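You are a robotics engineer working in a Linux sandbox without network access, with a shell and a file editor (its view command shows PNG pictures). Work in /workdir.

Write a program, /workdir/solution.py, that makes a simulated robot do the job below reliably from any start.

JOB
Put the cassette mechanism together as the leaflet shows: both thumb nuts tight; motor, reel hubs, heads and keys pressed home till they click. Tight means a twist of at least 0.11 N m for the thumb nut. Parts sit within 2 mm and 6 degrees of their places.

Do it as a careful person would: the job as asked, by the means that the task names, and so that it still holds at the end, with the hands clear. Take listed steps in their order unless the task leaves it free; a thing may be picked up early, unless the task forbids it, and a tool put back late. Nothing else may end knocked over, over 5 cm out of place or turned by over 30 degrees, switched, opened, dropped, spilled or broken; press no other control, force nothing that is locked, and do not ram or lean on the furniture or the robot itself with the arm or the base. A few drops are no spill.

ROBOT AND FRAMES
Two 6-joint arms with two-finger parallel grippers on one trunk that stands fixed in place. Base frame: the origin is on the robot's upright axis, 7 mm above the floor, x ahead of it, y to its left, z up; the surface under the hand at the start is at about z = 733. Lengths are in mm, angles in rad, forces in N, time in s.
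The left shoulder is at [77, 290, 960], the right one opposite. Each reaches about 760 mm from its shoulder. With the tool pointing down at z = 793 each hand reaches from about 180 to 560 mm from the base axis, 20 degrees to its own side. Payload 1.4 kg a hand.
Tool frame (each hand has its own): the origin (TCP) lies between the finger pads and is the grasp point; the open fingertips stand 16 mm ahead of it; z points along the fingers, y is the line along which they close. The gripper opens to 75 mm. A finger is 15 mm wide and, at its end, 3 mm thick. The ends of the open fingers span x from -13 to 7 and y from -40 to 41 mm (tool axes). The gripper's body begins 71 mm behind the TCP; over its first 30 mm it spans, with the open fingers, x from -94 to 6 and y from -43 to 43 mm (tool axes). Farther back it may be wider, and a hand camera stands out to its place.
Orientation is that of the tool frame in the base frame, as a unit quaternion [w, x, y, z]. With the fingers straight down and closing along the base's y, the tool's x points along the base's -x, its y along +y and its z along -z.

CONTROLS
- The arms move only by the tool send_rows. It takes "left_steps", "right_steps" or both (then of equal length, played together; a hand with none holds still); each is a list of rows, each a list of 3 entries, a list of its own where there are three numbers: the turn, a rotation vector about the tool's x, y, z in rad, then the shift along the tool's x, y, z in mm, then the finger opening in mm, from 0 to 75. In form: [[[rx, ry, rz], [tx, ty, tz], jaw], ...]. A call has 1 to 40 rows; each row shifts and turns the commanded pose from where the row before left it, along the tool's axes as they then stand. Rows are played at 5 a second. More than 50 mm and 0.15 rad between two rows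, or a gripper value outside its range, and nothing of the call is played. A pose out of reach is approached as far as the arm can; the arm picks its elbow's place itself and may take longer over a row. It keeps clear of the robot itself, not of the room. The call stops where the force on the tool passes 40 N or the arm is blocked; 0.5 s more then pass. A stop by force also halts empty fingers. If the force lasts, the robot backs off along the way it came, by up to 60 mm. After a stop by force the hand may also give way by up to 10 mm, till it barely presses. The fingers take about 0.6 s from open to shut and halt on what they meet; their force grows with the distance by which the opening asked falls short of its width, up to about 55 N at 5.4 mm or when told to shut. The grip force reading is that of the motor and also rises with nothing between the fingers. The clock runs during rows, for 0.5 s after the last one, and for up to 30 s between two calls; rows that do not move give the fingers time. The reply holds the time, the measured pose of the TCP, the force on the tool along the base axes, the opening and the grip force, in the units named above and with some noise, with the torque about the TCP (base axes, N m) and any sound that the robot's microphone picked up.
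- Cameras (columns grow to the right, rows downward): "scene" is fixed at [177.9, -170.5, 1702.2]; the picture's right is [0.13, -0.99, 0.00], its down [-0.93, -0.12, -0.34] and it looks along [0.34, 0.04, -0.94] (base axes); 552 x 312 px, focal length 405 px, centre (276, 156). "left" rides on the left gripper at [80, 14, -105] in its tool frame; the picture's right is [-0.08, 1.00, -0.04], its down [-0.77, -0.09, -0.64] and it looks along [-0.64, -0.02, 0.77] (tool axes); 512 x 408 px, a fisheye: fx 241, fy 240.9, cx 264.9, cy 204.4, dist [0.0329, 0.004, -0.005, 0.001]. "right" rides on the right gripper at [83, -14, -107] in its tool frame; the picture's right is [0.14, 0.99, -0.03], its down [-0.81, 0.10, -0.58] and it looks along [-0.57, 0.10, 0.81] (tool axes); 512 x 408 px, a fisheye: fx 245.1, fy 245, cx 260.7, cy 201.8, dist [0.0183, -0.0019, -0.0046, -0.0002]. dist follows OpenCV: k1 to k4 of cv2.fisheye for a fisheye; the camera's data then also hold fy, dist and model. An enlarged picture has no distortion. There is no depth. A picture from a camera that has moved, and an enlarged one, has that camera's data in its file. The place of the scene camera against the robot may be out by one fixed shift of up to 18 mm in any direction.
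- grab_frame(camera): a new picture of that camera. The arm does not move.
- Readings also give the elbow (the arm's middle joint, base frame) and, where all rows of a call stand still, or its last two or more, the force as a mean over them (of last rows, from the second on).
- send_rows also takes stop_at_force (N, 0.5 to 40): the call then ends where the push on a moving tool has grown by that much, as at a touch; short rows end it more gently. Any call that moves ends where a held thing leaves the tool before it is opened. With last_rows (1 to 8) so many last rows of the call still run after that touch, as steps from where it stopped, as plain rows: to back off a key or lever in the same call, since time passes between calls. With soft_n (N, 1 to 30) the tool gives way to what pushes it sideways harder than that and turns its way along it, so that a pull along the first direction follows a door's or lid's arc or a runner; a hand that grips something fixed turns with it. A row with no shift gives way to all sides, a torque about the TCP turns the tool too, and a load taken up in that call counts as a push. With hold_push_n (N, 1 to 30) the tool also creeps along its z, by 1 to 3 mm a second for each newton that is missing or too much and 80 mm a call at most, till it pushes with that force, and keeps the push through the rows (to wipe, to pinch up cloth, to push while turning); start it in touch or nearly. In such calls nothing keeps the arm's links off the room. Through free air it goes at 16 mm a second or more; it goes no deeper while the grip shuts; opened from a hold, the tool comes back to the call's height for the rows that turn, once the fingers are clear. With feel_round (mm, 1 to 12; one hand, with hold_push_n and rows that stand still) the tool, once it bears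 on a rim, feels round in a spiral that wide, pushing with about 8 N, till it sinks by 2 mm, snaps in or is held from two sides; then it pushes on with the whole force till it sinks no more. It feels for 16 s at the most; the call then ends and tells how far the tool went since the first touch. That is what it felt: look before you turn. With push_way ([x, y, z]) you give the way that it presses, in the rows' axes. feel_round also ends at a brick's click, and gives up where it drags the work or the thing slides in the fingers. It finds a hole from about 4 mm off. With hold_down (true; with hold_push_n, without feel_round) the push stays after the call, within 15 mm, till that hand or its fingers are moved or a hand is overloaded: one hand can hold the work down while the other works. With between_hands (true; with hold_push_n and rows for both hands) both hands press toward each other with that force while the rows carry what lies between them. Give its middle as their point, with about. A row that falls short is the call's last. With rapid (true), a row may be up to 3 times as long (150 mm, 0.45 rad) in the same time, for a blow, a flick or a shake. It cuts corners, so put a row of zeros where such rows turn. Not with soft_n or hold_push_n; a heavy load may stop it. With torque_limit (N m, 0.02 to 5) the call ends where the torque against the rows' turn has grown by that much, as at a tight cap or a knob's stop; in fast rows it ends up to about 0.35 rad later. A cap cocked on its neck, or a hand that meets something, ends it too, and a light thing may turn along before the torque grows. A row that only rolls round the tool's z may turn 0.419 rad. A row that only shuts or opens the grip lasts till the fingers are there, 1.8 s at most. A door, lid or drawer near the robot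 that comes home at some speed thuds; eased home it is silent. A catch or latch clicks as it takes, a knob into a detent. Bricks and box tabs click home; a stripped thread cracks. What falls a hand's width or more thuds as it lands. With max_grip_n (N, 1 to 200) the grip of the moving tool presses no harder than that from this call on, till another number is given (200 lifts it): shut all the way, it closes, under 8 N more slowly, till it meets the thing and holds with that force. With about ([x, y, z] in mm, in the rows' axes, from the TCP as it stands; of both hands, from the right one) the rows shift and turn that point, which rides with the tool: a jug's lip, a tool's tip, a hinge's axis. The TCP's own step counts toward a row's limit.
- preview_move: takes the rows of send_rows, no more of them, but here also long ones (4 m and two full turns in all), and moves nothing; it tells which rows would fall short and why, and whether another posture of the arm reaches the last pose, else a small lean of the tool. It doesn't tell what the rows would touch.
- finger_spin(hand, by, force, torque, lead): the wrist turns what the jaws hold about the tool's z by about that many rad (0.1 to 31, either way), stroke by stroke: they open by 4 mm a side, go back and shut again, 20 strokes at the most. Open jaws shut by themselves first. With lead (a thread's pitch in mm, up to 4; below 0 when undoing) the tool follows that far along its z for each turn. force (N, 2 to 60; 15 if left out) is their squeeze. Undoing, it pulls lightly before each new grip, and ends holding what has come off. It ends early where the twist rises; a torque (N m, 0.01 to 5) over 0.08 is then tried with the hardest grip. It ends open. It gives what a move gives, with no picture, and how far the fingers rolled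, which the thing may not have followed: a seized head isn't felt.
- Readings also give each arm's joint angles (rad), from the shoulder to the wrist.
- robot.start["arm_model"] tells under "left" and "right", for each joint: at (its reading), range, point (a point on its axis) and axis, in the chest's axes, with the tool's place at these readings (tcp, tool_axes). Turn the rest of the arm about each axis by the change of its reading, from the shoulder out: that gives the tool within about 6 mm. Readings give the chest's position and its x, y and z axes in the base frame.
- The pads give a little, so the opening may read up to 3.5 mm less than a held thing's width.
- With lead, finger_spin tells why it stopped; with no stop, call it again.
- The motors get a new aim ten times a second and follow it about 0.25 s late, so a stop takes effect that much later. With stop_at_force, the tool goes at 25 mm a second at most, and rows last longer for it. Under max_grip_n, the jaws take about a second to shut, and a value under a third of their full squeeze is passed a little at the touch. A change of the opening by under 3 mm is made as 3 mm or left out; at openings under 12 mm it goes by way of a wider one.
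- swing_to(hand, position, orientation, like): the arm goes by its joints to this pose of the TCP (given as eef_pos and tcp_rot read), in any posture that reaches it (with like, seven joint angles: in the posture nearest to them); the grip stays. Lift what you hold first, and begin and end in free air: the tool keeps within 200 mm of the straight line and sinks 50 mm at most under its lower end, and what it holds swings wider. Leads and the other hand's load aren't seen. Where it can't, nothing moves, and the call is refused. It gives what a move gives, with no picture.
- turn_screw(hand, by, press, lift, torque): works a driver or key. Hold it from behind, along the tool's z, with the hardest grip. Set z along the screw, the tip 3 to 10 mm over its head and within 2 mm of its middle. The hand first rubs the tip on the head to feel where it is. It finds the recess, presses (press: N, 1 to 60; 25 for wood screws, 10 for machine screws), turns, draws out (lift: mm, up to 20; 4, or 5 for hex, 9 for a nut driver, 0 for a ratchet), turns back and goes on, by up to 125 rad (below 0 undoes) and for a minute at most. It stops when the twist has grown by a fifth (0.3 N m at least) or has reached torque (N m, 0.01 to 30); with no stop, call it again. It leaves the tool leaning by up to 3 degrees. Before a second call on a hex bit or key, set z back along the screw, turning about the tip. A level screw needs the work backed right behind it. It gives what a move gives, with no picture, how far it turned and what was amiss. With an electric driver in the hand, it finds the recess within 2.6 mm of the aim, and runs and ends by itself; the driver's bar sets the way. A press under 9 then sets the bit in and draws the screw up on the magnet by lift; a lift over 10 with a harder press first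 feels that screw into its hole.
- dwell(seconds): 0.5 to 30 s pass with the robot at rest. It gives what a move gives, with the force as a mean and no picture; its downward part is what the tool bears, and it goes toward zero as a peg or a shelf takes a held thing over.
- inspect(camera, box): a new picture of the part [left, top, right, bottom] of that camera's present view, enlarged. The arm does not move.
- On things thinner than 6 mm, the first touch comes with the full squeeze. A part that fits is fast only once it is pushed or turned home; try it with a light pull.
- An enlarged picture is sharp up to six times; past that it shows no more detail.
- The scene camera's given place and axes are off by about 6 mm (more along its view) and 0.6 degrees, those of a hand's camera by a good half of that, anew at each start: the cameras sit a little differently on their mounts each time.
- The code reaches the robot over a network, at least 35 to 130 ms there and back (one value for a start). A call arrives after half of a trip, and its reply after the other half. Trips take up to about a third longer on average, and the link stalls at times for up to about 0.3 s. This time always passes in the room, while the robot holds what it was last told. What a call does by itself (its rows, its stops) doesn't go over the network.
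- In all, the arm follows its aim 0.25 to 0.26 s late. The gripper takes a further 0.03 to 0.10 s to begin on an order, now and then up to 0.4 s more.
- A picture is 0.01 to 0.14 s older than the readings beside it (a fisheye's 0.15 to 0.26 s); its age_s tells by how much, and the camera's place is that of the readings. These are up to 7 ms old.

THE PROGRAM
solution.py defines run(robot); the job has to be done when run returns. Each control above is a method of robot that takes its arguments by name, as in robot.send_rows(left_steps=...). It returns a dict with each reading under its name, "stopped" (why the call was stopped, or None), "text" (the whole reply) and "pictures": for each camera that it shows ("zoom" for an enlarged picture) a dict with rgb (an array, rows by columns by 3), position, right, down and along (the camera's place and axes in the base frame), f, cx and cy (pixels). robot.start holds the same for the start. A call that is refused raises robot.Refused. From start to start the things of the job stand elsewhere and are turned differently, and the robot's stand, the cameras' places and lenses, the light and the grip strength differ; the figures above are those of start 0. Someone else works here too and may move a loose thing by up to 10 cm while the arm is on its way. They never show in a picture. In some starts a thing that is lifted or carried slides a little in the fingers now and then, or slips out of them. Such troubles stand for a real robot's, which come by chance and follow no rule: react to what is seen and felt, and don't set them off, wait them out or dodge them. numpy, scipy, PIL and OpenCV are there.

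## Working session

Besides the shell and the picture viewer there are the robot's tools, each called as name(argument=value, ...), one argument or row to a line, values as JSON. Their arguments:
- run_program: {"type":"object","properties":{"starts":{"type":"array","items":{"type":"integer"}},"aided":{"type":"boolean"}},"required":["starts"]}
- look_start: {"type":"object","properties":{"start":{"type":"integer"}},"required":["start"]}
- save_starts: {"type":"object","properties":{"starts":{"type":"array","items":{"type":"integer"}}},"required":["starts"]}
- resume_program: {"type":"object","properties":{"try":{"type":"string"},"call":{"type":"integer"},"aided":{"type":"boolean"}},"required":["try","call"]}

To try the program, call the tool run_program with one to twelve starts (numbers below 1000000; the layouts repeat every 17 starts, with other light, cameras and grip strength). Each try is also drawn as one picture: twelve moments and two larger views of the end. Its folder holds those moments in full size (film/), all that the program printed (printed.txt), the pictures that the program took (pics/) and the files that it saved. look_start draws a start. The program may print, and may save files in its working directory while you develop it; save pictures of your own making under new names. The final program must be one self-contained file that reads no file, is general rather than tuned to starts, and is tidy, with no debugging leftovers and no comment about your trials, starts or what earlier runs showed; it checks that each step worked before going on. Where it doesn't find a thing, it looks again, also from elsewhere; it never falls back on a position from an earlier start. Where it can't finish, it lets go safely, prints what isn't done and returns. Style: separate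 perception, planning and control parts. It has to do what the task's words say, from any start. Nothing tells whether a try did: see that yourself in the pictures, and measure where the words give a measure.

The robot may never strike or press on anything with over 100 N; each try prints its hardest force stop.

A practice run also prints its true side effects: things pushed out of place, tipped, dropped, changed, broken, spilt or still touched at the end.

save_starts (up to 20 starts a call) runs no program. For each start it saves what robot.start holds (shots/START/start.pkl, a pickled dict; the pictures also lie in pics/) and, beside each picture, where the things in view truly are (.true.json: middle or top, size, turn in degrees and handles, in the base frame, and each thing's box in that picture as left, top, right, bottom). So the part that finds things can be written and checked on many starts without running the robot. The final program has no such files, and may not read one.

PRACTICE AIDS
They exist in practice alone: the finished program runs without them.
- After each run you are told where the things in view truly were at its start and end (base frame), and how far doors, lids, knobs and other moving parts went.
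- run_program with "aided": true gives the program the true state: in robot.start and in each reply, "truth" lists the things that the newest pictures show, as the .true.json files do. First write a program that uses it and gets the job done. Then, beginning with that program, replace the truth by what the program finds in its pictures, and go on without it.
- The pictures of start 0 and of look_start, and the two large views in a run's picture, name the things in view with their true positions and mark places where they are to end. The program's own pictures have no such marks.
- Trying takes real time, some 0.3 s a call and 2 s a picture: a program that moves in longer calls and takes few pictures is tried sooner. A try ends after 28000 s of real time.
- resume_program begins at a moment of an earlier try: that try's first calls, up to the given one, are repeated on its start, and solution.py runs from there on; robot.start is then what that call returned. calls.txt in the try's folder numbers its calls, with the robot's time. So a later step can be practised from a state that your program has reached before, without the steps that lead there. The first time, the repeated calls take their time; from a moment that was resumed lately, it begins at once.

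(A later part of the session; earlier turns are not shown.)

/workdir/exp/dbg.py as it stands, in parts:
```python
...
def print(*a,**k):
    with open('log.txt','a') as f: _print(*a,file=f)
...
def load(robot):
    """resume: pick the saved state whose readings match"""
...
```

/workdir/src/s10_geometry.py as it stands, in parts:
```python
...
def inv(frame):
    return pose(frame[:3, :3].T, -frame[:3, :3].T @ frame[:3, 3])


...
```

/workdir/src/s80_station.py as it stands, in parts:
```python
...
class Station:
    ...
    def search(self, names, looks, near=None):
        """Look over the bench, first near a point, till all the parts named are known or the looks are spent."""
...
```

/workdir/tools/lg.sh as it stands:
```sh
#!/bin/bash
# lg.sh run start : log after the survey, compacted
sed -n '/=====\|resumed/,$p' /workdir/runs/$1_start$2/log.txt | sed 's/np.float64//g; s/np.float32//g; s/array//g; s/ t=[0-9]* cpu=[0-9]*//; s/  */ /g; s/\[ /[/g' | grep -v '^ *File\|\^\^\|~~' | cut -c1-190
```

```bash
cd /workdir && for s in 224 179; do tools/lg.sh 049 $s | sed -n '/===== 11/,/===== 12/p' | grep -v " held 0.[6-9]" | sed -n '/None)/,$p' | grep -v "desc\|lying" | cut -c1-120 | head -70; done
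```

```text
#700 PLAN erase head [348.16 -421.66 743.52] ('right', (11.2), (21.2), 'cost', (4.7), 'tilt', -38, None)
#701 fingers 21.2 -> 21.4 [0.2 0.1 0.1]
#707 fingers 0 -> 9.6 [0.2 0.4 0.1]
#707 nearness 0 grip 58.0
#713 seat 0.7 ch [0.6 -0.6 -0.4] OFF [-1.92 2.34 13.32] [0.6 0.2 -1.8]
#717 seat 0.72 ch [-0.3 -0.1 -0.2] OFF [0.29 -0.24 6.23] [-0.5 -0.2 1.5]
#718 sink [0.5 0.2 -0.5] F [-0.4 0.7 1.7]
#719 wiggle 5 [-0.3 -2.3 -1.3] F [-0.7 1.5 -0.6]
#721 seat 0.48 ch [1.7 1. -0.5] OFF [0.74 -0.3 4.93] [0.3 0.3 1.3]
#722 wiggle 10 [-0.2 -0.7 -0.3] F [1.3 1.7 0.8]
#724 push 14.0 tool [346.64 -125.06 771.71] F [1.7 1.9 6.4]
#725 push 18.0 tool [344.86 -126.08 770.52] F [1.3 2. 12.5]
#729 seat 0.45 ch [2. 1.1 0.1] OFF [0.63 -0.33 4.87] [0.8 -0.1 1.6]
#731 push 14.0 tool [346.13 -125. 771.62] F [1.8 3.6 7. ]
#732 push 18.0 tool [344.99 -126.17 770.52] F [-1.1 3.5 13. ]
#733 push 22.0 tool [342.95 -126.94 769.02] F [-1.1 2.7 16.8]
#734 push 26.0 tool [342.22 -127.51 768.34] F [-1.5 2.3 18.5]
#738 seat 0.48 ch [2.4 1. 0. ] OFF [0.41 -0.33 4.8 ] [0.8 -0.9 1.2]
#743 seat 0.73 ch [0.6 0.3 0.2] OFF [-1.15 0.04 7.05] [-0.1 1.2 -3.5]
#746 seat 0.71 ch [0.1 -0.1 0.4] OFF [0.44 0.07 6.79] [-0.5 -1.3 -1.4]
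#747 sink [0.2 0.2 -1.4] F [-0.9 -1.3 1.5]
#748 wiggle 5 [-0.3 -1.6 -0.9] F [1.7 1.3 0. ]
#750 seat 0.47 ch [1.2 0.5 -0.8] OFF [0.95 -0.33 5.41] [0.4 -0.8 3. ]
#751 wiggle 10 [-0.2 -0.5 -0.5] F [0. 4. -1.2]
#753 push 14.0 tool [346.61 -125.51 771.94] F [1.1 1.1 8.9]
#754 push 18.0 tool [345.71 -126.62 770.84] F [0. 2.5 14.8]
#758 seat 0.43 ch [1.1 0.4 0.1] OFF [1.03 -0.34 5.22] [1. -1.2 2.6]
#760 push 14.0 tool [346.1 -125.91 772.45] F [1.4 1.4 6.6]
#761 push 18.0 tool [343.72 -125.71 771.04] F [2.2 0.5 13. ]
#762 push 22.0 tool [344.53 -126.62 771. ] F [0.9 2.8 14.9]
#763 push 26.0 tool [342.23 -128.23 769.29] F [0.7 2.8 18.2]
#767 seat 0.49 ch [2.2 0.4 -0.6] OFF [2.01 -0.47 5.54] [1.2 -1.7 1.9]
#772 seat 0.72 ch [-0.4 0.1 -0.3] OFF [0.87 0.31 7.35] [-0.1 -0.4 -1.8]
#773 sink [-0.4 0.5 -2.2] F [-0.4 -0.1 3.9]
#774 wiggle 5 [-0. -2.7 -0.6] F [0.3 0.5 0.5]
#776 seat 0.48 ch [1.8 0.7 -0.5] OFF [0.08 -0.14 4.99] [-0. -0.6 -1.8]
#777 wiggle 10 [0.5 -0.8 -0.5] F [3.2 3.2 0. ]
#779 push 14.0 tool [346.05 -125.75 771.45] F [0.2 2. 8.1]
#780 push 18.0 tool [345.36 -126.36 770.86] F [1.3 2.9 9.1]
#784 seat 0.47 ch [2. 1.2 -0.1] OFF [0.75 -0.12 5.04] [0.2 -1.3 -2.2]
#786 push 14.0 tool [345.81 -125.41 771.94] F [2.9 1.2 9.1]
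#787 push 18.0 tool [344.66 -126.28 770.95] F [-0.9 2.2 15.8]
#788 push 22.0 tool [342.22 -127.05 769.16] F [-0.5 1.7 17.1]
#789 push 26.0 tool [341.6 -127.21 768.59] F [4. 1.5 17.4]
#793 seat 0.47 ch [2.1 0.9 -0.5] OFF [-0.09 -0.03 4.97] [0.6 -1.7 -3.7]
#797 seat 0.73 ch [0.5 -0.1 0. ] OFF [-0.1 0.07 6.96] [-0.3 0.7 -0.8]
#798 sink [0.3 0.2 -1.5] F [-0.6 -0.7 3. ]
#799 wiggle 5 [0.2 -1.7 -0.6] F [0. 0.6 -0.3]
#801 seat 0.49 ch [1.5 1. -0.7] OFF [0.72 -0. 5.59] [-0.2 0.9 -1.1]
#802 wiggle 10 [-0.4 -0.4 -0.5] F [2.4 2.3 0.3]
#804 push 14.0 tool [346.14 -126.71 770.95] F [-1.1 1.3 10. ]
#805 push 18.0 tool [345.94 -127.42 771.07] F [0. 3.1 12.3]
#809 seat 0.44 ch [1.7 1.1 -0.1] OFF [0.93 -0.31 5.78] [0.3 1.9 2.7]
#813 seat 0.72 ch [-0.2 -0.6 0. ] OFF [-0.03 -0.03 6.9 ] [0.1 -1.5 -0.4]
#814 sink [0.8 -0.1 -1.5] F [0.9 0.1 1.6]
#815 wiggle 5 [-0.1 -2.7 -0.5] F [0.2 0.7 0.4]
#817 seat 0.48 ch [1.9 1.6 -0.8] OFF [-1.62 -0.25 5.51] [-0.1 -1.9 -0.4]
#818 wiggle 10 [-0.4 -1.8 -1.3] F [0.7 0.7 2.7]
#820 push 14.0 tool [346.41 -124.85 771.58] F [1.9 3.1 7. ]
#821 push 18.0 tool [343.24 -126.17 769.68] F [1.8 2.5 13.3]
#825 seat 0.47 ch [1.6 1.8 -0.3] OFF [-0.29 -0.14 4.67] [0.7 -2.4 -1.9]
#827 push 14.0 tool [345.8 -124.95 771.19] F [-0.9 1. 8.7]
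#828 push 18.0 tool [343.42 -126.07 769.78] F [2.1 2.6 11.5]
#829 push 22.0 tool [343.95 -126.28 769.9 ] F [-0.6 2.9 15.7]
#830 push 26.0 tool [341.86 -127.09 768.41] F [3. 3.2 16.5]
#834 seat 0.44 ch [2.1 1.5 -0.6] OFF [-0.12 0.03 4.62] [0.7 -3. -3.8]
#838 seat 0.47 ch [0.6 0.8 0.3] OFF [0.09 -1.03 6.19] [-0.3 -0.4 0.5]
#839 sink [0.9 0.7 -0.8] F [-1.2 0. 0.6]
#840 wiggle 5 [-0.4 -2.4 -0.9] F [-0.5 1.5 1. ]
#842 seat 0.48 ch [0.9 0.4 -1.1] OFF [2.71 -0.59 5.56] [-0.2 -0.2 0.1]
#621 PLAN erase head [348.94 -279.32 736.88] ('right', (11.3), (21.3), 'cost', (4.7), 'tilt', -37, None)
#622 fingers 21.3 -> 20.0 [0.9 0.4 0.5]
#630 fingers 0 -> 9.6 [0. -0.1 -0.3]
#630 nearness 0 grip 60.0
#636 seat 0.77 ch [-0.4 -0.1 -1. ] OFF [-0.05 1.47 14.24] [0.9 0.1 -0.1]
#640 seat 0.76 ch [-0.3 0.1 -0. ] OFF [0.31 -0.22 6.89] [-0.4 -0.7 -0.3]
#641 sink [0. 0.7 -0.5] F [1.7 0.9 1.5]
#642 wiggle 5 [1.8 -3.1 -2.7] F [-1.4 -0.4 1.3]
#644 seat 0.76 ch [2.3 1.5 -1. ] OFF [0.47 0.05 4.83] [-1. 0.2 -2.5]
#645 wiggle 10 [0.1 -0.3 -0.7] F [-1.1 -0.4 4.4]
#647 push 14.0 tool [368.48 116.95 771.3 ] F [-1.5 -0.5 12.3]
#648 push 18.0 tool [367.96 115.92 770.01] F [-0.4 -0.3 14.1]
#652 seat 0.76 ch [2.2 1.7 -0.5] OFF [-0.14 0.27 4.6 ] [-1.2 0.8 -5.3]
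#654 push 14.0 tool [367.55 117.31 771.19] F [-1.4 -2.4 11.4]
#655 push 18.0 tool [367.22 116.36 769.9 ] F [0. 1. 14.5]
#656 push 22.0 tool [365.2 114.1 766.73] F [0.1 1.2 16.9]
#657 push 26.0 tool [364.58 113.16 764.32] F [-2.9 -0.5 22.4]
#661 seat 0.53 ch [2.5 1.6 -0.3] OFF [-0.77 0.51 2.64] [-1.9 -1.3 -9. ]
#663 fingers 16.1 -> 16.0 [0.3 -0.2 -0.6]
#666 seat 0.76 ch [0.8 1.2 0.2] OFF [-2.8 -0.49 1.46] [-0.7 -9.3 1.9]
#666 CHECK proud 2.15 fast False truth [[368.0, 135.0, 763.0]]
#666 PLAN erase head [367.29 134.77 755.74] ('left', (9.6), (19.6), 'cost', (1.4), 'tilt', 0, None)
#667 fingers 19.6 -> 20.4 [-0.2 0.2 -0.1]
#678 fingers 0 -> 8.4 [0.2 -0.2 -0.5]
#679 wiggle 6 [-0.8 -0.4 -0.6] F [-1. -0.2 4.4]
#681 push 14.0 tool [362.87 134.77 778.36] F [1.8 -0.6 11.8]
#682 push 18.0 tool [363.47 135.67 777.77] F [-1.9 -0.2 16.2]
 #683 REPLY None ['heard: snap']
#686 fingers 14.9 -> 15.2 [-1.2 0.8 -0.6]
#689 seat 0.77 ch [-0.7 -0.9 0.3] OFF [0.58 0.05 1.13] [0.3 -0.2 -4.2]
#689 CHECK proud -0.09 fast True truth [[367.0, 136.0, 760.0]]
erase head: fitted
#689 ===== 12 play head
```

```bash
cd /workdir && sed -n '/^def refind_lying/,$p' src/s55_parts.py; sed -n '/^def stiffness/,/^class EdgeMap/p' src/s40_fitting.py; python3 - <<'E'
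import pickle,glob
d=pickle.load(open(sorted(glob.glob('/workdir/runs/049_start224/st/*seat12*'))[0],'rb'))
print(d['truth']['erase head'],d['truth'].keys())
E
```

```text
def refind_lying(view, kind, frame):
    """Fit a part that should lie about as it was seen before."""
    edges = EdgeMap(view, apply(frame, kind.model.middle), max(0.6, kind.model.radius / 50))
    prior = stiffness((0.04, 0.04, 0.2), (6, 6, 3), frame)
    guesses = [shift(0, 0, rise) @ frame for rise in (-8, -4, 0, 4)]
    result = max((fit_part([view], kind, guess, prior, frame) for _, guess in edges.best(kind.plain, guesses, 22, 2)),
                 key=lambda each: each.support)
    if 0.3 < result.support < 0.55:  # if it is the arm that errs, what hides the part is out by as much
        view, error = copy.copy(view), shift((result.frame - frame)[:3, 3])
        view.screens = view.screens[:2] + [(model, error @ place, margin) for model, place, margin in view.screens[2:]]
        result = max(result, fit_part([view], kind, error @ frame, prior, frame), key=lambda each: each.support + 0.1 * (each is result))
    return untwisted(kind, result, frame)


def refind_held(view, kind, frame, tool):
    """Fit a part in the fingers. It is taken to have slid or turned far between the pads only if that fits much better."""
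    prior = stiffness((0.05, 0.1, 0.05), (2, 0.7, 2), inv(tool) @ frame)
    result = fit_part([view], kind, frame, prior)
    if result.support < 0.7:
        edges = EdgeMap(view, apply(frame, kind.model.middle), max(0.6, kind.model.radius / 50), level=False)
        guesses = [view.farther(turn(degrees * DEG * tool[:3, 1], apply(tool, (0, 0, 12))) @ frame, depth)
                   for degrees in range(-24, 25, 6) for depth in (-5, 0, 5)]
        others = [fit_part([view], kind, guess, prior, frame) for _, guess in edges.best(kind.plain, guesses, 16, 3)]
        result = max([result] + others, key=lambda each: each.support + 0.12 * (each is result))
    return untwisted(kind, result, frame)


def aside(kind, off):
    """How far the holes or pegs of a part, whose frame is so far off its place, are beside what they go with."""
    span = 55 if kind.large else 0 if kind.round else 4
    ends = np.array([span * EX, -span * EX])
    return np.linalg.norm((apply(off, ends) - ends)[:, :2], axis=1).max()


def standing(view, kind, frame, place, leeway):
    """How far a part seen in a frame stands proud of its place; None if it is aside by over the leeway, or askew."""
    off, sight = inv(place) @ frame, apply(inv(place), view.eye)
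    if aside(kind, off) > leeway or angle_between(off[:3, 2], EZ) > 10 * DEG:
        return None
    return off[2, 3] - sight[2] * (off[:2, 3] @ sight[:2]) / (sight[:2] @ sight[:2] + 0.1 * sight[2] ** 2)


# What the parts' colours may look like: least and most of log(red / green), log(blue / green), log(brightness).
COLOURS = {"white": ((-0.2, -0.4, 4.5), (0.25, 0.2, 6)), "steel": ((-0.25, -0.5, 3.8), (0.25, 0.2, 6)),
           "black": ((-0.3, -0.6, 2), (0.3, 0.2, 4.6)), "yellow": ((-0.05, -4, 3.8), (0.5, -0.5, 6)),
           "brass": ((-0.1, -4, 3.3), (0.55, -0.3, 6)), "blue": ((-3, 0.1, 3), (0, 1.5, 6)),
           "red": ((0.45, -2, 3), (4, 0.4, 6)), "green": ((-3, -1.5, 3), (-0.25, 0, 6)),
           "maroon": ((0.22, -1.5, 3), (1.3, 0.1, 5.1)), "can": ((-0.2, -3, 3.8), (1.3, 0.1, 6)),
           "orange": ((0.25, -4, 3.8), (1.4, -0.3, 6))}
LEEWAY = {"motor": 0.15, "reel hub": 0.1}  # for what mirrors, or has faint edges


def hues(pixels):
    red, green, blue = np.log(pixels + 10.0).T
    return np.stack([red - green, blue - green, (red + green + blue) / 3], -1)


def colour_misfit(view, kind, frame):
    """How far the colour seen where the part would be lies outside what it may be."""
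    pixels = view.rgb[view.covered([(kind.plain, frame)]) > view.covered(view.screens[:1])][::3]
    if len(pixels) < 8:
        return 1.0
    if kind.colour == "steel":  # its darker faces mirror the board
        pixels = pixels[pixels[:, 0] >= np.median(pixels[:, 0])]
    seen = hues(np.median(pixels, 0))
    return np.linalg.norm(seen - np.clip(seen, *COLOURS[kind.colour]))


def colour_near(view, kind, spot):
    """Whether the kind's colour, or that of the large plate's label, shows at all around a spot."""
    around = np.stack(np.meshgrid(*[np.arange(-16, 17.0)] * 2), -1) * view.pixels_per_mm(spot) + view.project(spot)
    seen = hues(cv2.remap(view.rgb, around.astype(np.float32), None, cv2.INTER_LINEAR).reshape(-1, 3))
    return (np.abs(seen - np.clip(seen, *COLOURS["orange" if kind.large else kind.colour])).max(1) < 0.05).sum() > 15


def fixture_mask(view, bench, width):
    """The edges of the board, the chassis and the parts on it in a view."""
    things = bench.things()[:2] + [(part.kind.plain, part.frame) for part in bench.parts if part.seat]
    return grown(view.dotted(np.vstack([outline(view, model, frame)[1] for model, frame in things])), width)


def unexplained_spots(view, bench):
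    """Points where the picture shows something compact that isn't known for sure yet, the plainest first."""
    across, down, noise = view.slopes(0.9)
    xx, xy, yy = (across * across).sum(2), (across * down).sum(2), (down * down).sum(2)
    known = [(part.kind.plain, part.frame) for part in bench.parts if part.sure and not (part.seat and part.kind.broad)]
    known += [(Model(leaflet_solids()[:1], 99).scaled(bench.leaflet.scale), bench.leaflet.frame),
              (Model(bench.board.solids[2:], 99).scaled(bench.scale), bench.frame), *view.screens]
    ignored = view.covered(known) | fixture_mask(view, bench, 0) | (view.rgb.max(2) < 8)
    weight = (1 - grown(ignored, 4)) / (xx + yy + 60 * noise ** 2)
    xx, xy, yy = (cv2.GaussianBlur(term * weight, (0, 0), 8) for term in (xx, xy, yy))
    roundness = (xx + yy) / 2 - np.hypot((xx - yy) / 2, xy)
    peaks = np.argwhere((roundness > 0.05) & (roundness == cv2.dilate(roundness, np.ones((21, 21), np.uint8))))
    peaks = peaks[np.argsort(-roundness[tuple(peaks.T)])]
    return view.on_level(peaks[:, ::-1], bench.board_top + 3)


def guesses_at(bench, kind, eye, spot, manner):
    """Frames in which a part may lie on the line of sight to a spot: the "usual" ways, the "other" ways
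    that it can rest or lean on an edge, or "any" way."""
    usual = len(kind.stands) if "head" in kind.name else 1
    floors = bench.floors(spot, kind.model.radius + 8)
    slope = unit([bench.beyond_board(spot + axis) - bench.beyond_board(spot) for axis in np.eye(3)])
    lies = [(down, floor, 0) for down in (kind.rests[:usual] if manner == "usual" else kind.rests[usual:]) for floor in floors]
    if manner == "other" and len(floors) > 1:
        lies += [(down, floors[0], degrees) for down in kind.rests[:usual]
                 for degrees in np.array([13, 26, 39]) * min(1, 22 / kind.model.radius)]
    if manner == "any":
        angles = np.linspace(0, np.pi, 13) if kind.round else np.arccos(np.linspace(1, 0.85 if kind.large else -1, 70))
        lies = [(rot(2.4 * k * EZ) @ rot(angle * EX) @ -EZ, floors[-1] + 16 * bench.on_chassis(spot), 0)
                for k, angle in enumerate(angles)]
    frames = []
    for down, floor, degrees in lies:
        lean, rest = turn(degrees * DEG * np.cross(EZ, slope)), kind.resting(down, 0, np.zeros(3))
        for yaw in [0] if kind.round and abs(down[2]) > 0.99 else np.arange(0, 360, 5 if kind.large else 15):
            frame = lean @ turn(yaw * DEG * EZ) @ rest
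            middle = apply(frame, kind.model.middle)
            height = floor + middle[2] - kind.foot(frame)
            frames.append(shift(eye + (spot - eye) * (height - eye[2]) / (spot[2] - eye[2]) - middle) @ frame)
    return frames


def likeness(view, fixtures, kind, frame):
    """How well a part there accounts for a view (0..1): it is in sight, it has the right colour, its
    edges are in the picture, and the picture has no others there. Edges on the fixtures' mask count less."""
    chosen, pixels, normals, lengths = outline(view, kind.model, frame)
    grain = view.pixels_per_mm(frame[:3, 3])
    region = grown(view.covered([(kind.plain, frame)]), 2 + 3 * grain) > grown(view.covered(view.screens[:1]), 3)
    if len(chosen) < 20 or not region.any():
        return 0.0
    in_sight = len(chosen) / len(kind.model.visible_edges(apply(inv(frame), view.eye)))
    offsets, belief = nearest_edges(view, pixels, normals, 2)
    lengths *= 1 - 0.7 * fixtures[tuple(pixels.round().astype(int).T[::-1])]
    found = lengths * belief * np.exp(-0.5 * (offsets / 1.2) ** 2) / lengths.sum()
    support = min(found.sum(), 4 * np.linalg.eigvalsh((normals.T * found) @ normals)[0])

    across, down = (slope[region] for slope in view.slopes(0.9)[:2])
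    power = (across ** 2 + down ** 2).sum(1)
    strong = power > 0.04 * np.percentile(power, 98)
    distance, nearest = cKDTree(pixels).query(np.argwhere(region)[strong, ::-1], 3)
    square = ((across[strong, None] * normals[nearest, :1] + down[strong, None] * normals[nearest, 1:]) ** 2).sum(2)
    matched = np.clip((3.2 + 0.15 * grain - distance) / 1.5, 0, 1) * np.clip((square / power[strong, None] - 0.5) / 0.3, 0, 1)
    accounted = np.average(matched.max(1), weights=(power * (1 - 0.85 * fixtures[region]))[strong])
    return support * accounted * min(1, in_sight / 0.8) - colour_misfit(view, kind, frame) + LEEWAY.get(kind.name, 0)


def recognise(view, bench, spot, kinds, lost=None):
    """The part of one of these kinds that the view most likely shows at a spot, or None.
    lost: a kind of which one may have tumbled there."""
    view = view.among(bench.things(sure=True), spot, 45)
    fixtures = fixture_mask(view, bench, 2 + 2 * view.pixels_per_mm(spot))
    kinds = [kind for kind in kinds if colour_near(view, kind, spot)]
    maps, best = {}, Part(None, None, 0.42)
    for manner, tilt, rise in (("usual", 0.03, 2), ("other", 0.15, 2), ("any", 0.3, 8)):
        guesses = []
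        for kind in kinds if manner != "any" else [lost] * (lost in kinds):
            cell = 2.2 if kind.large else 1.0
            edges = maps[cell] = maps.get(cell) or EdgeMap(view, spot, cell)
            span = int((min(0.9 * kind.model.radius, 24) + 5) / cell)
            guesses += [(score - colour_misfit(view, kind, frame), kind, frame)
                        for score, frame in edges.best(kind.plain, guesses_at(bench, kind, view.eye, spot, manner), span, 2 + rise)]
        for _, kind, frame in sorted(guesses, key=lambda guess: -guess[0])[:5 + rise]:
            frame = fit_part([view], kind, frame, stiffness((tilt, tilt, 0.2), (6, 6, rise), frame), off=2.5 * cell).frame
            part = Part(kind, frame, likeness(view, fixtures, kind, frame) - 0.08 * (frame[2, 2] < -0.7) - 0.04 * (manner == "any"))
            best = max(best, part, key=lambda part: part.likeness)
        if best.likeness > 0.7:
            break
    if best.kind:
        best.frame = view.farther(best.frame, bench.floating(best.kind, best.frame, view.eye))
    return best if best.kind else None


def stiffness(turns, shifts, frame=np.eye(4)):
    """Information matrix of a guessed frame that is good to so many rad and mm along the axes it is given in."""
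    change = np.kron(np.eye(2), frame[:3, :3])
    return change.T / np.r_[np.broadcast_to(turns, 3), np.broadcast_to(shifts, 3)] ** 2 @ change


def edge_equations(view, model, frame, reach, most):
    """For each edge point: how a step [turn, shift, growth] moves it, its offset, belief and weight."""
    chosen, pixels, normals, lengths = outline(view, model, frame, most)
    if len(chosen) < 3:
        return np.zeros((0, 7)), np.zeros(0), np.zeros(0), np.zeros(0)
    offsets, belief = nearest_edges(view, pixels, normals, reach)
    relative = inv(view.frame) @ frame
    own = model.points[chosen]
    local = apply(relative, own)
    pull = np.c_[normals, -(normals * local[:, :2]).sum(1) / local[:, 2]] * (view.focal / local[:, 2:])
    pull = pull @ relative[:3, :3]
    rows = np.c_[np.cross(own, pull), pull, (own * pull).sum(1)]
    return rows, np.where(belief > 0, offsets, 0), belief, np.minimum(lengths / 4, 1)


def fit(views, model, frame, prior, reaches=(8, 5, 3, 2, 2), anchor=None, most=700, resize=False):
    """Pull a model's edges onto those of the views; prior ties the pose to the anchor."""
    anchor = frame if anchor is None else anchor
    tie = np.zeros((7, 7))
    tie[:6, :6], tie[6, 6] = prior, 1e2 if resize else 1e14
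    scale, result = 1.0, Fit(frame, 0.0, 0, 9.0, prior, 1.0)
    for reach in reaches:
        sized = model.scaled(scale) if resize else model
        rows, offsets, belief, size = (np.concatenate(column) for column in zip(
            *[edge_equations(view, sized, frame, reach, most) for view in views]))
        if len(rows) < 12:
            return result._replace(support=0.0)
        back = np.r_[step_between(frame, anchor), 0]
        step = np.zeros(7)
        for width in np.array([0.8, 0.5, 0.3, 0.25]) * reach:
            weight = belief * size / (1 + ((offsets - rows @ step) / width) ** 2) ** 2 / (0.4 * reach) ** 2
            information = (rows.T * weight) @ rows + tie
            step = np.linalg.solve(information, (rows.T * weight) @ offsets + tie @ back)
        frame, scale = nudge(frame, step), scale * (1 + step[6])
        left = offsets - rows @ step
        agree = belief * size * np.exp(-0.5 * (left / 1.2) ** 2)
        result = Fit(frame, agree.sum() / size.sum(), agree.sum(),
                     np.sqrt((agree * left ** 2).sum() / (agree.sum() + 1e-9)), information[:6, :6], scale)
    return result


class EdgeMap:
[{'name': 'erase head', 'centre': [352.0, -109.0, 757.0], 'size': [9.0, 11.0, 17.0], 'yaw': -104.0, 'tilt': 0, 'foot_top_z': [749.0, 766.0]}] dict_keys(['flywheel', 'idler gear', 'cam gear', 'reel gear', 'deck plate', 'pinch roller', 'drive motor', 'thumb nut', 'reel hub', 'play head', 'erase head', 'record key cap', 'wind key cap', 'play key cap'])
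```

```bash
cd /workdir && cat > tools/mouth2.py <<'E'
import glob,re,sys,pickle,numpy as np
np.set_printoptions(precision=1,suppress=True,linewidth=200)
R=[]
def off(m): return np.array(re.findall(r'-?\d+\.?\d*',m.split('OFF')[1]),float)
def geo(d,m):
    n=int(m.split()[0][1:]); k=pickle.load(open(f'{d}/dump/{n:04d}_seat.pkl','rb'))
    T=np.linalg.inv(k['seat'])@k['view']['tool']; y=T[:3,1]*np.sign(T[1,1]); side=np.sign((np.linalg.inv(k['seat'])@k['view']['frame'])[0,3])
    return side,np.degrees([-y[0],y[2]])
for f in sorted(glob.glob('/workdir/runs/0[3-9]*/log.txt')):
    if f.split('/')[3][:3]<sys.argv[1]: continue
    txt=open(f).read(); L=txt.split('\n'); step=''; tilt=0; d=f[:-8]
    m=re.search(r"order \[.*\] (\S+)",txt)
    if not m: continue
    s=float(m[1])
    for i,l in enumerate(L):
        if '=====' in l: step=l.split('===== ')[-1]
        if 'PLAN' in l: tilt=int((re.findall(r"'tilt', (-?\d+)",l)or[0])[0]); hand='left' if 'left' in l else 'right'
        if 'wiggle 10' in l and 'head' in step and tilt<-30:
            before=[m for m in L[i-9:i] if 'OFF' in m][-2:]
            if len(before)<2: continue
            b=off(before[1]); b[2]-=6*s; res='?'; a=np.full(6,np.nan); g3=np.zeros(2)*np.nan
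            if 'snap' in L[i-1]: res='in'
            else:
              for m in L[i+1:i+30]:
                if 'snap' in m: res='in'; break
                if 'OFF' in m: a=off(m); a[2]-=6*s; g3=geo(d,m)[1]; res='in' if a[2]<-1.8 else 'stuck' if np.hypot(*(a-b)[:2])<1.3 else 'skid'; break
                if 'desc' in m: break
            side,g1=geo(d,before[0]); g2=geo(d,before[1])[1]
            R.append((d[-12:],step[3:8],hand,res,side,g1,g2,g3,b,a))
pickle.dump(R,open('/tmp/mouth.pkl','wb'))
for r in sorted(R,key=lambda r:(r[1],r[0])):
    if r[3]!='skid': print(r[0],r[1],r[2][0],f'{r[3]:5}',int(r[4]),*r[5:9])
E
python3 tools/mouth2.py 041
```

```text
041_start135 erase l in    -1 [-0.  -0.6] [ 0.  -0.4] [nan nan] [-0.3  0.1 -0.6  0.4 -0.9 -2.4]
041_start152 erase l in    -1 [-0.1 -0.4] [-0.2  0.1] [nan nan] [ 0.3 -0.1 -0.7  0.8 -0.  -0.9]
042_start153 erase r stuck 1 [-4.7 -2. ] [-4.8 -1.9] [-5.  -1.7] [-1.2  0.2 -0.3  0.4 -0.6 -1.5]
042_start153 erase r in    1 [-3.1 -1. ] [-3.1 -0.7] [nan nan] [-0.  -0.4 -0.3  0.2  1.5  2.2]
042_start154 erase r stuck 1 [-1.5 -0.9] [-1.7 -0.8] [-1.6 -0.9] [ 1.2 -0.1 -0.4  0.1  0.2  1.7]
042_start154 erase r in    1 [-3.2 -1.1] [-3.4 -1.5] [nan nan] [ 0.3 -0.  -1.3  0.6 -0.4 -2.1]
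042_start156 erase r stuck 1 [-0.2  0.2] [-0.3  0.6] [-0.4  0.7] [ 0.8  0.  -0.7  0.6  0.4  0.1]
042_start156 erase r stuck 1 [-0.3  0.3] [-0.4  0.5] [-0.4  0.3] [ 1.4 -0.  -0.2  0.6 -0.2  0.3]
042_start156 erase r stuck 1 [-0.7  0.1] [-0.7  0. ] [-0.6  0.7] [-1.1  0.2 -0.1  0.1  0.1  0. ]
042_start156 erase r stuck 1 [-0.7  0. ] [-0.9 -0.3] [-1.1  0. ] [ 1.3  0.  -0.2 -0.2 -0.3 -0.1]
042_start156 erase r in    1 [-0.5 -0.1] [-0.8 -0. ] [nan nan] [-0.9 -0.7 -0.   0.1 -0.   0. ]
042_start157 erase r in    1 [-0.5 -0.3] [-0.7 -0.2] [nan nan] [ 0.3 -0.2 -0.3  0.4 -2.8  1. ]
042_start159 erase r stuck 1 [-1.3  0.2] [-1.4  0.1] [-1.6  0.5] [ 0.2 -0.1 -0.2 -0.  -2.8 -0. ]
042_start159 erase r in    1 [-1.7 -0.6] [-1.6 -0.3] [-2.1 -0.4] [ 0.3  0.1 -0.6 -0.3  0.8 -0.3]
042_start168 erase r in    1 [-1.9 -0.1] [-2.   0.3] [nan nan] [ 0.2 -0.1 -0.4  0.5 -1.9 -1. ]
045_start156 erase r stuck 1 [-4.6 -0.7] [-4.5 -0.3] [-4.6 -0.5] [ 0.5 -0.3 -0.6 -0.4  0.1  1. ]
045_start156 erase r stuck 1 [-5.6 -0.2] [-5.9  0.2] [-5.9  0.2] [ 0.3 -0.2 -0.9  0.7 -2.9 -1. ]
045_start156 erase r stuck 1 [-4.8 -0.6] [-4.9 -0.9] [-5.2 -0.4] [-1.1  0.  -0.9  1.2  0.4 -0.5]
045_start156 erase r stuck 1 [-4.2 -0. ] [-4.2  0.2] [-4.   0.1] [ 1.  -0.4 -0.2  0.3  0.6  1.1]
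045_start156 erase r stuck 1 [-5.3 -0.2] [-5.4 -0.2] [-6.  -0.5] [-0.7 -0.2 -0.8  0.6 -1.1 -0.2]
045_start156 erase r stuck 1 [-1.9 -1.1] [-2. -1.] [-2.  -0.9] [ 0.4 -0.2 -0.6 -1.1 -0.1  1.9]
045_start156 erase r stuck 1 [-4.  -0.8] [-4.2 -0.5] [-4.7 -0.9] [ 0.6 -0.2 -0.5 -0.5 -0.5 -0.1]
045_start156 erase r stuck 1 [-3.5 -0. ] [-3.8  0.6] [-4.8  0.3] [ 0.9 -0.3 -0.4  0.5 -2.7  0.1]
045_start156 erase r stuck 1 [-3.8 -2. ] [-3.8 -1.9] [-3.7 -2. ] [ 0.7  0.1 -0.6 -1.7 -1.8 -1. ]
045_start156 erase r in    1 [-3.7 -0.3] [-3.7 -0.4] [-3.7  0.4] [-0.7 -0.3 -0.7 -0.1 -0.3  0.4]
045_start162 erase r in    1 [-0.6 -0.3] [-0.7 -0.1] [nan nan] [-0.   0.  -0.7  0.4  0.2 -0.1]
045_start164 erase r in    1 [-1.3 -0.5] [-1.7 -0.7] [nan nan] [ 0.8 -0.2 -0.5  0.4  2.5  2.3]
045_start167 erase r in    1 [-1.2 -1.4] [-1.4 -0.8] [nan nan] [ 0.3 -0.1 -0.7  0.   0.2 -0.6]
045_start171 erase r in    1 [-3.9 -1. ] [-3.9 -1.1] [nan nan] [ 0.3 -0.2 -0.5 -0.3 -1.8 -1.6]
048_start173 erase r stuck 1 [-2.1  0.2] [-2.5  0.4] [-2.7  0.3] [-0.1 -0.3 -0.5  0.2 -3.3  3.1]
048_start173 erase r stuck 1 [-5.7 -0.5] [-5.8 -0.4] [-6.  -0.5] [ 0.  -0.2 -0.4  0.  -0.2 -1.7]
048_start173 erase r stuck 1 [-5.6 -1.4] [-5.9 -1. ] [-6.  -1.4] [-0.8 -0.5 -0.9 -0.7 -0.9  0.3]
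048_start173 erase r stuck 1 [-6.2 -0.9] [-6.4 -0.7] [-6.9 -0.6] [ 1.1  2.3 -0.1  0.8  0.6 -0.8]
048_start173 erase r stuck 1 [-3.4 -1.6] [-3.5 -1.5] [-3.9 -1.7] [ 0.2 -0.3 -0.6 -0.   1.   2. ]
048_start173 erase r stuck 1 [-4.4 -1. ] [-4.5 -0.8] [-4.6 -1. ] [ 0.3 -0.4 -0.5  0.4  0.2  1.2]
048_start173 erase r stuck 1 [-5.3 -0.8] [-5.6 -0.9] [-5.9 -0.8] [-0.9 -0.3 -0.9 -0.2 -0.1 -0.4]
048_start173 erase r stuck 1 [-5.9 -0.6] [-6.  -0.8] [-5.9 -1.1] [-1.6 -0.3 -0.9 -0.  -0.4 -0.4]
048_start173 erase r stuck 1 [-5.3 -1. ] [-6.  -1.1] [-6.2 -1.2] [-0.6 -0.3 -0.8 -0.2  0.3 -0.6]
048_start173 erase r stuck 1 [-5.6 -1.1] [-5.7 -1.3] [-5.7 -1.2] [-0.3 -0.3 -0.4 -0.1  0.2 -0.3]
048_start173 erase r stuck 1 [-1.4 -0.3] [-1.3 -0.6] [-1.2 -0.8] [ 0.  -0.4 -0.4  0.1  0.1  4.5]
048_start173 erase r stuck 1 [-5.6 -1.2] [-5.8 -1. ] [-6.1 -1.6] [ 0.5 -0.6 -0.5 -1.3 -0.4  0.2]
048_start173 erase r stuck 1 [-5.9 -1. ] [-6.3 -0.8] [-7.2 -1.1] [-0.2 -0.7 -0.8 -1.2 -0.6  0.4]
048_start173 erase r stuck 1 [-4.9 -1.1] [-4.9 -0.3] [-4.9 -0.4] [-0.2 -0.4 -0.7  0.9 -0.  -0.3]
048_start173 erase r stuck 1 [-5.6 -1.6] [-5.7 -1.4] [-5.7 -1.4] [-0.2 -0.3 -0.3  0.2 -0.8 -0. ]
048_start173 erase r stuck 1 [-5.7 -1.1] [-5.7 -0.9] [-6.4 -0.7] [-0.  -0.4 -0.4  0.4  0.7 -0.6]
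048_start173 erase r stuck 1 [-5.6 -0.6] [-5.7 -0.4] [-5.9 -0.7] [ 0.  -0.4 -0.2 -0.2  0.  -1.1]
048_start173 erase r stuck 1 [-4.7 -0.6] [-5.  -0.5] [-5.1 -1.3] [ 0.8 -0.4 -0.1  0.1 -0.   0.3]
048_start173 erase r stuck 1 [-5.3 -0.7] [-5.4 -0.2] [-6.1 -0.7] [ 0.3 -0.4 -0.2  0.4 -0.2 -0.4]
048_start173 erase r stuck 1 [-5.7 -0.8] [-5.6 -0.4] [-6.1 -0.3] [ 0.2 -0.4 -0.2  0.2 -0.5 -0.5]
048_start173 erase r stuck 1 [-5.2 -0.8] [-5.8 -0.3] [-6.2 -0.3] [-0.1 -0.4 -0.5  0.1 -0.3 -1.2]
048_start173 erase r stuck 1 [-5.7 -1.1] [-6.2 -0.8] [-6.6 -0.8] [-0.5 -0.4 -0.7 -0.2 -0.1 -0.5]
048_start173 erase r stuck 1 [-6.5  0.2] [-6.7  0.6] [-6.8  0.8] [-0.1 -0.2 -0.5  1.2 -0.1  0.2]
048_start173 erase r stuck 1 [-5.3  0.2] [-5.5  0.1] [-5.5 -0.2] [ 0.1 -0.3 -0.4  0.1 -0.   0.5]
048_start173 erase r stuck 1 [-5.5 -0.5] [-5.7 -0.8] [-5.7 -1.1] [-2.2 -0.2 -0.4 -0.5 -0.5 -0.3]
048_start173 erase r stuck 1 [-5.4 -1.5] [-5.6 -1.5] [-5.7 -1.6] [-2.2 -0.2 -0.3 -0.5  0.9 -0.2]
048_start173 erase r stuck 1 [-5.7 -0.6] [-5.8 -1. ] [-5.6 -1.5] [-0.4 -0.3 -0.6 -0.6  0.3 -0.1]
048_start173 erase r stuck 1 [-3.1 -0.6] [-2.9 -0.2] [-2.2  0.3] [ 0.3 -0.3 -0.2  0.6  1.5  2.1]
048_start173 erase r stuck 1 [-5.4 -0.5] [-5.6 -0.8] [-5.8 -0.8] [-0.1 -0.3 -0.5 -0.7  0.7 -0.5]
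048_start173 erase r in    1 [-3.9 -0.9] [-3.9 -0.7] [nan nan] [-0.2 -0.3 -1.1  0.4  1.6  1.6]
048_start175 erase r in    1 [-1.3 -1.1] [-1.4 -1. ] [nan nan] [ 0.4  0.1 -0.5  0.6 -3.1 -3.3]
048_start177 erase r in    1 [-3.3 -0.5] [-3.5 -0.2] [nan nan] [-0.3  0.1 -0.9  0.7  0.2 -3.8]
048_start178 erase r in    1 [ 0.3 -0.9] [-0.1 -1. ] [nan nan] [ 0.1 -0.1 -0.7 -0.2  0.2  2.2]
048_start180 erase r in    1 [-4.  -0.2] [-4.2 -0.3] [-4.4 -0.1] [ 1.9 -0.5 -1.  -1.4 -3.4 -0.1]
048_start189 erase r in    1 [-2.5 -0.4] [-2.8 -0.4] [nan nan] [ 1.2  0.  -0.6 -0.2 -1.9 -3.2]
049_start179 erase r stuck 1 [-4.5 -0.8] [-4.9 -1.3] [-4.7 -1.7] [ 0.5  0.1 -0.8 -1.   0.2 -2.5]
049_start182 erase r stuck 1 [ 0.  -0.3] [-0.1  0. ] [0.4 1.3] [ 0.7 -0.1 -0.2  0.5 -0.   0.2]
049_start182 erase r stuck 1 [-0.6 -0.9] [-0.6 -0.8] [-1.  -0.9] [ 0.2 -0.3 -0.5  0.2  0.   4.2]
049_start182 erase r in    1 [-3.9 -1.2] [-3.5 -0.8] [-3.6  0.1] [-1.3 -0.2 -0.3  0.6 -1.   1.1]
049_start183 erase r in    1 [-1.1 -0.7] [-1.3 -0.8] [nan nan] [-0.1  0.2 -0.4  0.1 -0.8 -2.6]
049_start186 erase l stuck -1 [ 1.5 -0.8] [ 1.5 -0.6] [ 1.5 -0.5] [0.6 0.1 0.3 0.1 0.6 0.4]
049_start186 erase l in    -1 [ 1.8 -0.8] [ 1.8 -0.5] [nan nan] [-0.5  0.1 -0.4  0.3  0.8 -0.4]
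049_start187 erase r in    1 [-3.8 -1.1] [-3.9 -1.3] [nan nan] [ 0.4  0.1 -0.6  0.3  0.3 -1.8]
049_start224 erase r stuck 1 [-3.2 -1. ] [-3.4 -0.6] [-3.2 -0.2] [ 0.7 -0.3 -0.6  0.3  0.3  1.3]
049_start224 erase r stuck 1 [-1.6 -1.1] [-1.8 -0.7] [-2.2 -0.1] [ 0.9 -0.3 -0.2  0.4 -0.8  3. ]
049_start224 erase r stuck 1 [-4.8 -1. ] [-4.7 -0.8] [-4.9 -0.5] [ 0.1 -0.1 -0.6 -0.  -0.6 -1.8]
049_start224 erase r stuck 1 [-1.5 -1.1] [-1.7 -1. ] [-1.9 -0.7] [ 0.7 -0.   0.  -0.2  0.9 -1.1]
049_start224 erase r stuck 1 [-2.3 -1. ] [-2.2 -1. ] [-2.2 -0.9] [ 0.7  0.  -0.5  0.   0.1 -0.3]
041_start135 play  l stuck -1 [ 1.6 -0.5] [ 1.6 -0.3] [ 1.7 -0.2] [ 0.   0.  -0.1  0.1  1.4  0.5]
041_start152 play  l stuck -1 [ 1.1 -0. ] [1.  0.1] [ 1.1 -0.1] [-1.  -0.3  0.3  0.1  1.1 -0.2]
041_start152 play  l stuck -1 [2.2 0. ] [2.1 0.4] [2.5 0.2] [-2.1 -1.1  0.2  2.8 -0.6 -0.5]
041_start152 play  l stuck -1 [ 2.9 -2.3] [ 3.1 -2.2] [ 3.3 -2.2] [-2.3  0.   0.2 -0.3 -1.6  0.3]
041_start152 play  l in    -1 [ 2.8 -1.4] [ 2.8 -1.1] [nan nan] [ 1.8 -0.2 -0.5 -0.2  1.4  0.4]
042_start153 play  r in    1 [-1.7  0.1] [-1.7  0.3] [nan nan] [ 0.9 -0.  -0.6  0.7  0.2 -0.3]
042_start154 play  r in    1 [-3.4  0.5] [-3.4  0.7] [nan nan] [ 1.3 -0.2 -0.6  0.2  0.1 -1.4]
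042_start156 play  r stuck 1 [-3.8 -0.2] [-3.8  0.1] [-3.7  0.4] [ 1.2 -0.2 -0.7  0.2 -0.6 -0.4]
042_start156 play  r in    1 [-3.2  0. ] [-3.3  0.2] [-3.6  1.3] [ 1.1 -0.1 -1.   0.3 -1.5 -0.4]
042_start157 play  l in    -1 [ 2.  -0.1] [ 1.9 -0.1] [nan nan] [ 0.5 -0.  -1.1 -0.2  0.4 -0.1]
042_start168 play  r in    1 [-0.3 -0.3] [-0.4 -0.1] [nan nan] [ 1.2  0.1 -0.4 -0.2  0.7 -0.6]
045_start156 play  r stuck 1 [-3.6 -0.8] [-3.7 -0.5] [-3.9 -0. ] [ 1.3 -0.2 -0.4 -0.4  0.1 -0.3]
045_start156 play  r in    1 [-2.8 -0.1] [-2.6  0.2] [-2.7  0.2] [ 0.2 -0.2 -0.7  0.2 -0.8  1.1]
045_start162 play  r stuck 1 [-2.2  0.3] [-2.2  0.4] [-1.9  0.3] [-0.2  0.1  0.   0.1 -1.2 -0.2]
045_start162 play  r in    1 [-1.9  0.1] [-1.8  0.2] [-1.9  0.2] [ 0.7  0.  -0.7 -0.1 -0.3 -0.1]
045_start164 play  r stuck 1 [57.3  0.8] [57.3  1.1] [57.3  1.1] [ 0.9 -0.7 -0.4 -0.4  0.6 -0.6]
045_start164 play  r stuck 1 [57.3  0.5] [57.3  0.5] [-57.3  -0.7] [ 0.8 -0.1 -0.5 -0.1 -0.2  0.5]
045_start164 play  r in    1 [57.3  0.8] [57.3  1.6] [nan nan] [-0.1  0.8 -0.7  2.7  1.2 -0.6]
045_start167 play  r in    1 [-0.6  0.1] [-0.5  0.4] [nan nan] [-0.2  0.1  0.2  0.4  0.3 -0.3]
045_start171 play  r in    1 [-3.2 -0.4] [-3.1  0. ] [nan nan] [ 0.6 -0.  -0.7  0.1  0.1 -2.1]
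048_start175 play  r in    1 [-2.3 -0.2] [-2.4 -0.4] [nan nan] [ 1.  -0.4 -1.3 -0.6 -0.3  3.3]
048_start177 play  r in    1 [-1.4 -0.1] [-1.5 -0. ] [nan nan] [ 1.   0.  -0.6 -0.1 -0.1  0.2]
048_start178 play  r in    1 [-0.9 -0.4] [-1.1 -0.3] [nan nan] [ 1.   0.1 -1.  -0.4  0.2  0.3]
048_start180 play  r in    1 [-2.3  0.1] [-2.5  0. ] [nan nan] [ 0.7 -0.3 -1.  -0.  -1.   0.9]
048_start189 play  r stuck 1 [-4.1  0.3] [-4.5  0.1] [-5.3 -0.1] [ 0.1  0.3 -0.6  0.9 -1.9 -5.8]
048_start189 play  r stuck 1 [-0.2  0.1] [-0.3  0. ] [-0.9 -0.2] [-0.5  0.6  0.2 -0.   0.5 -0.9]
048_start189 play  r stuck 1 [-0.4 -0.4] [-0.8  0.1] [-1.3  0.3] [-1.1  0.8  0.1  0.2  0.4  0.5]
048_start189 play  r in    1 [-1.9 -0.2] [-2.1 -0. ] [-2.8  0.5] [ 1.4  0.2 -0.5  0.3  0.4 -2.7]
049_start179 play  r in    1 [-3.6 -0.4] [-3.7 -0.1] [nan nan] [ 0.6  0.1 -0.5 -0.1  0.1 -2.4]
049_start182 play  r in    1 [-4.  -0.3] [-4.2 -0.2] [nan nan] [ 1.   0.1 -1.3 -0.3 -1.9 -3. ]
049_start183 play  r in    1 [-1.9 -0.6] [-2.1 -0.4] [nan nan] [ 0.8 -0.1 -0.9  0.6 -1.9  1.6]
049_start186 play  l in    -1 [1.3 0.1] [1.4 0.3] [nan nan] [ 1.1  0.1 -1.  -0.3  0.3  0.1]
049_start187 play  r stuck 1 [-2.9 -0.6] [-3.2 -0.4] [-3.4 -0.1] [-0.3 -0.1 -0.2 -0.3 -0.5 -0.1]
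049_start187 play  r in    1 [ 0.4 -0.1] [0.4 0.2] [0.3 0.7] [ 1.3 -0.1 -0.9  0.7 -0.9  1.7]
049_start224 play  r in    1 [-4.5 -0. ] [-4.6 -0.1] [-4.6  0.7] [-0.1 -0.3 -0.2 -0.2 -0.7 -0.5]
```

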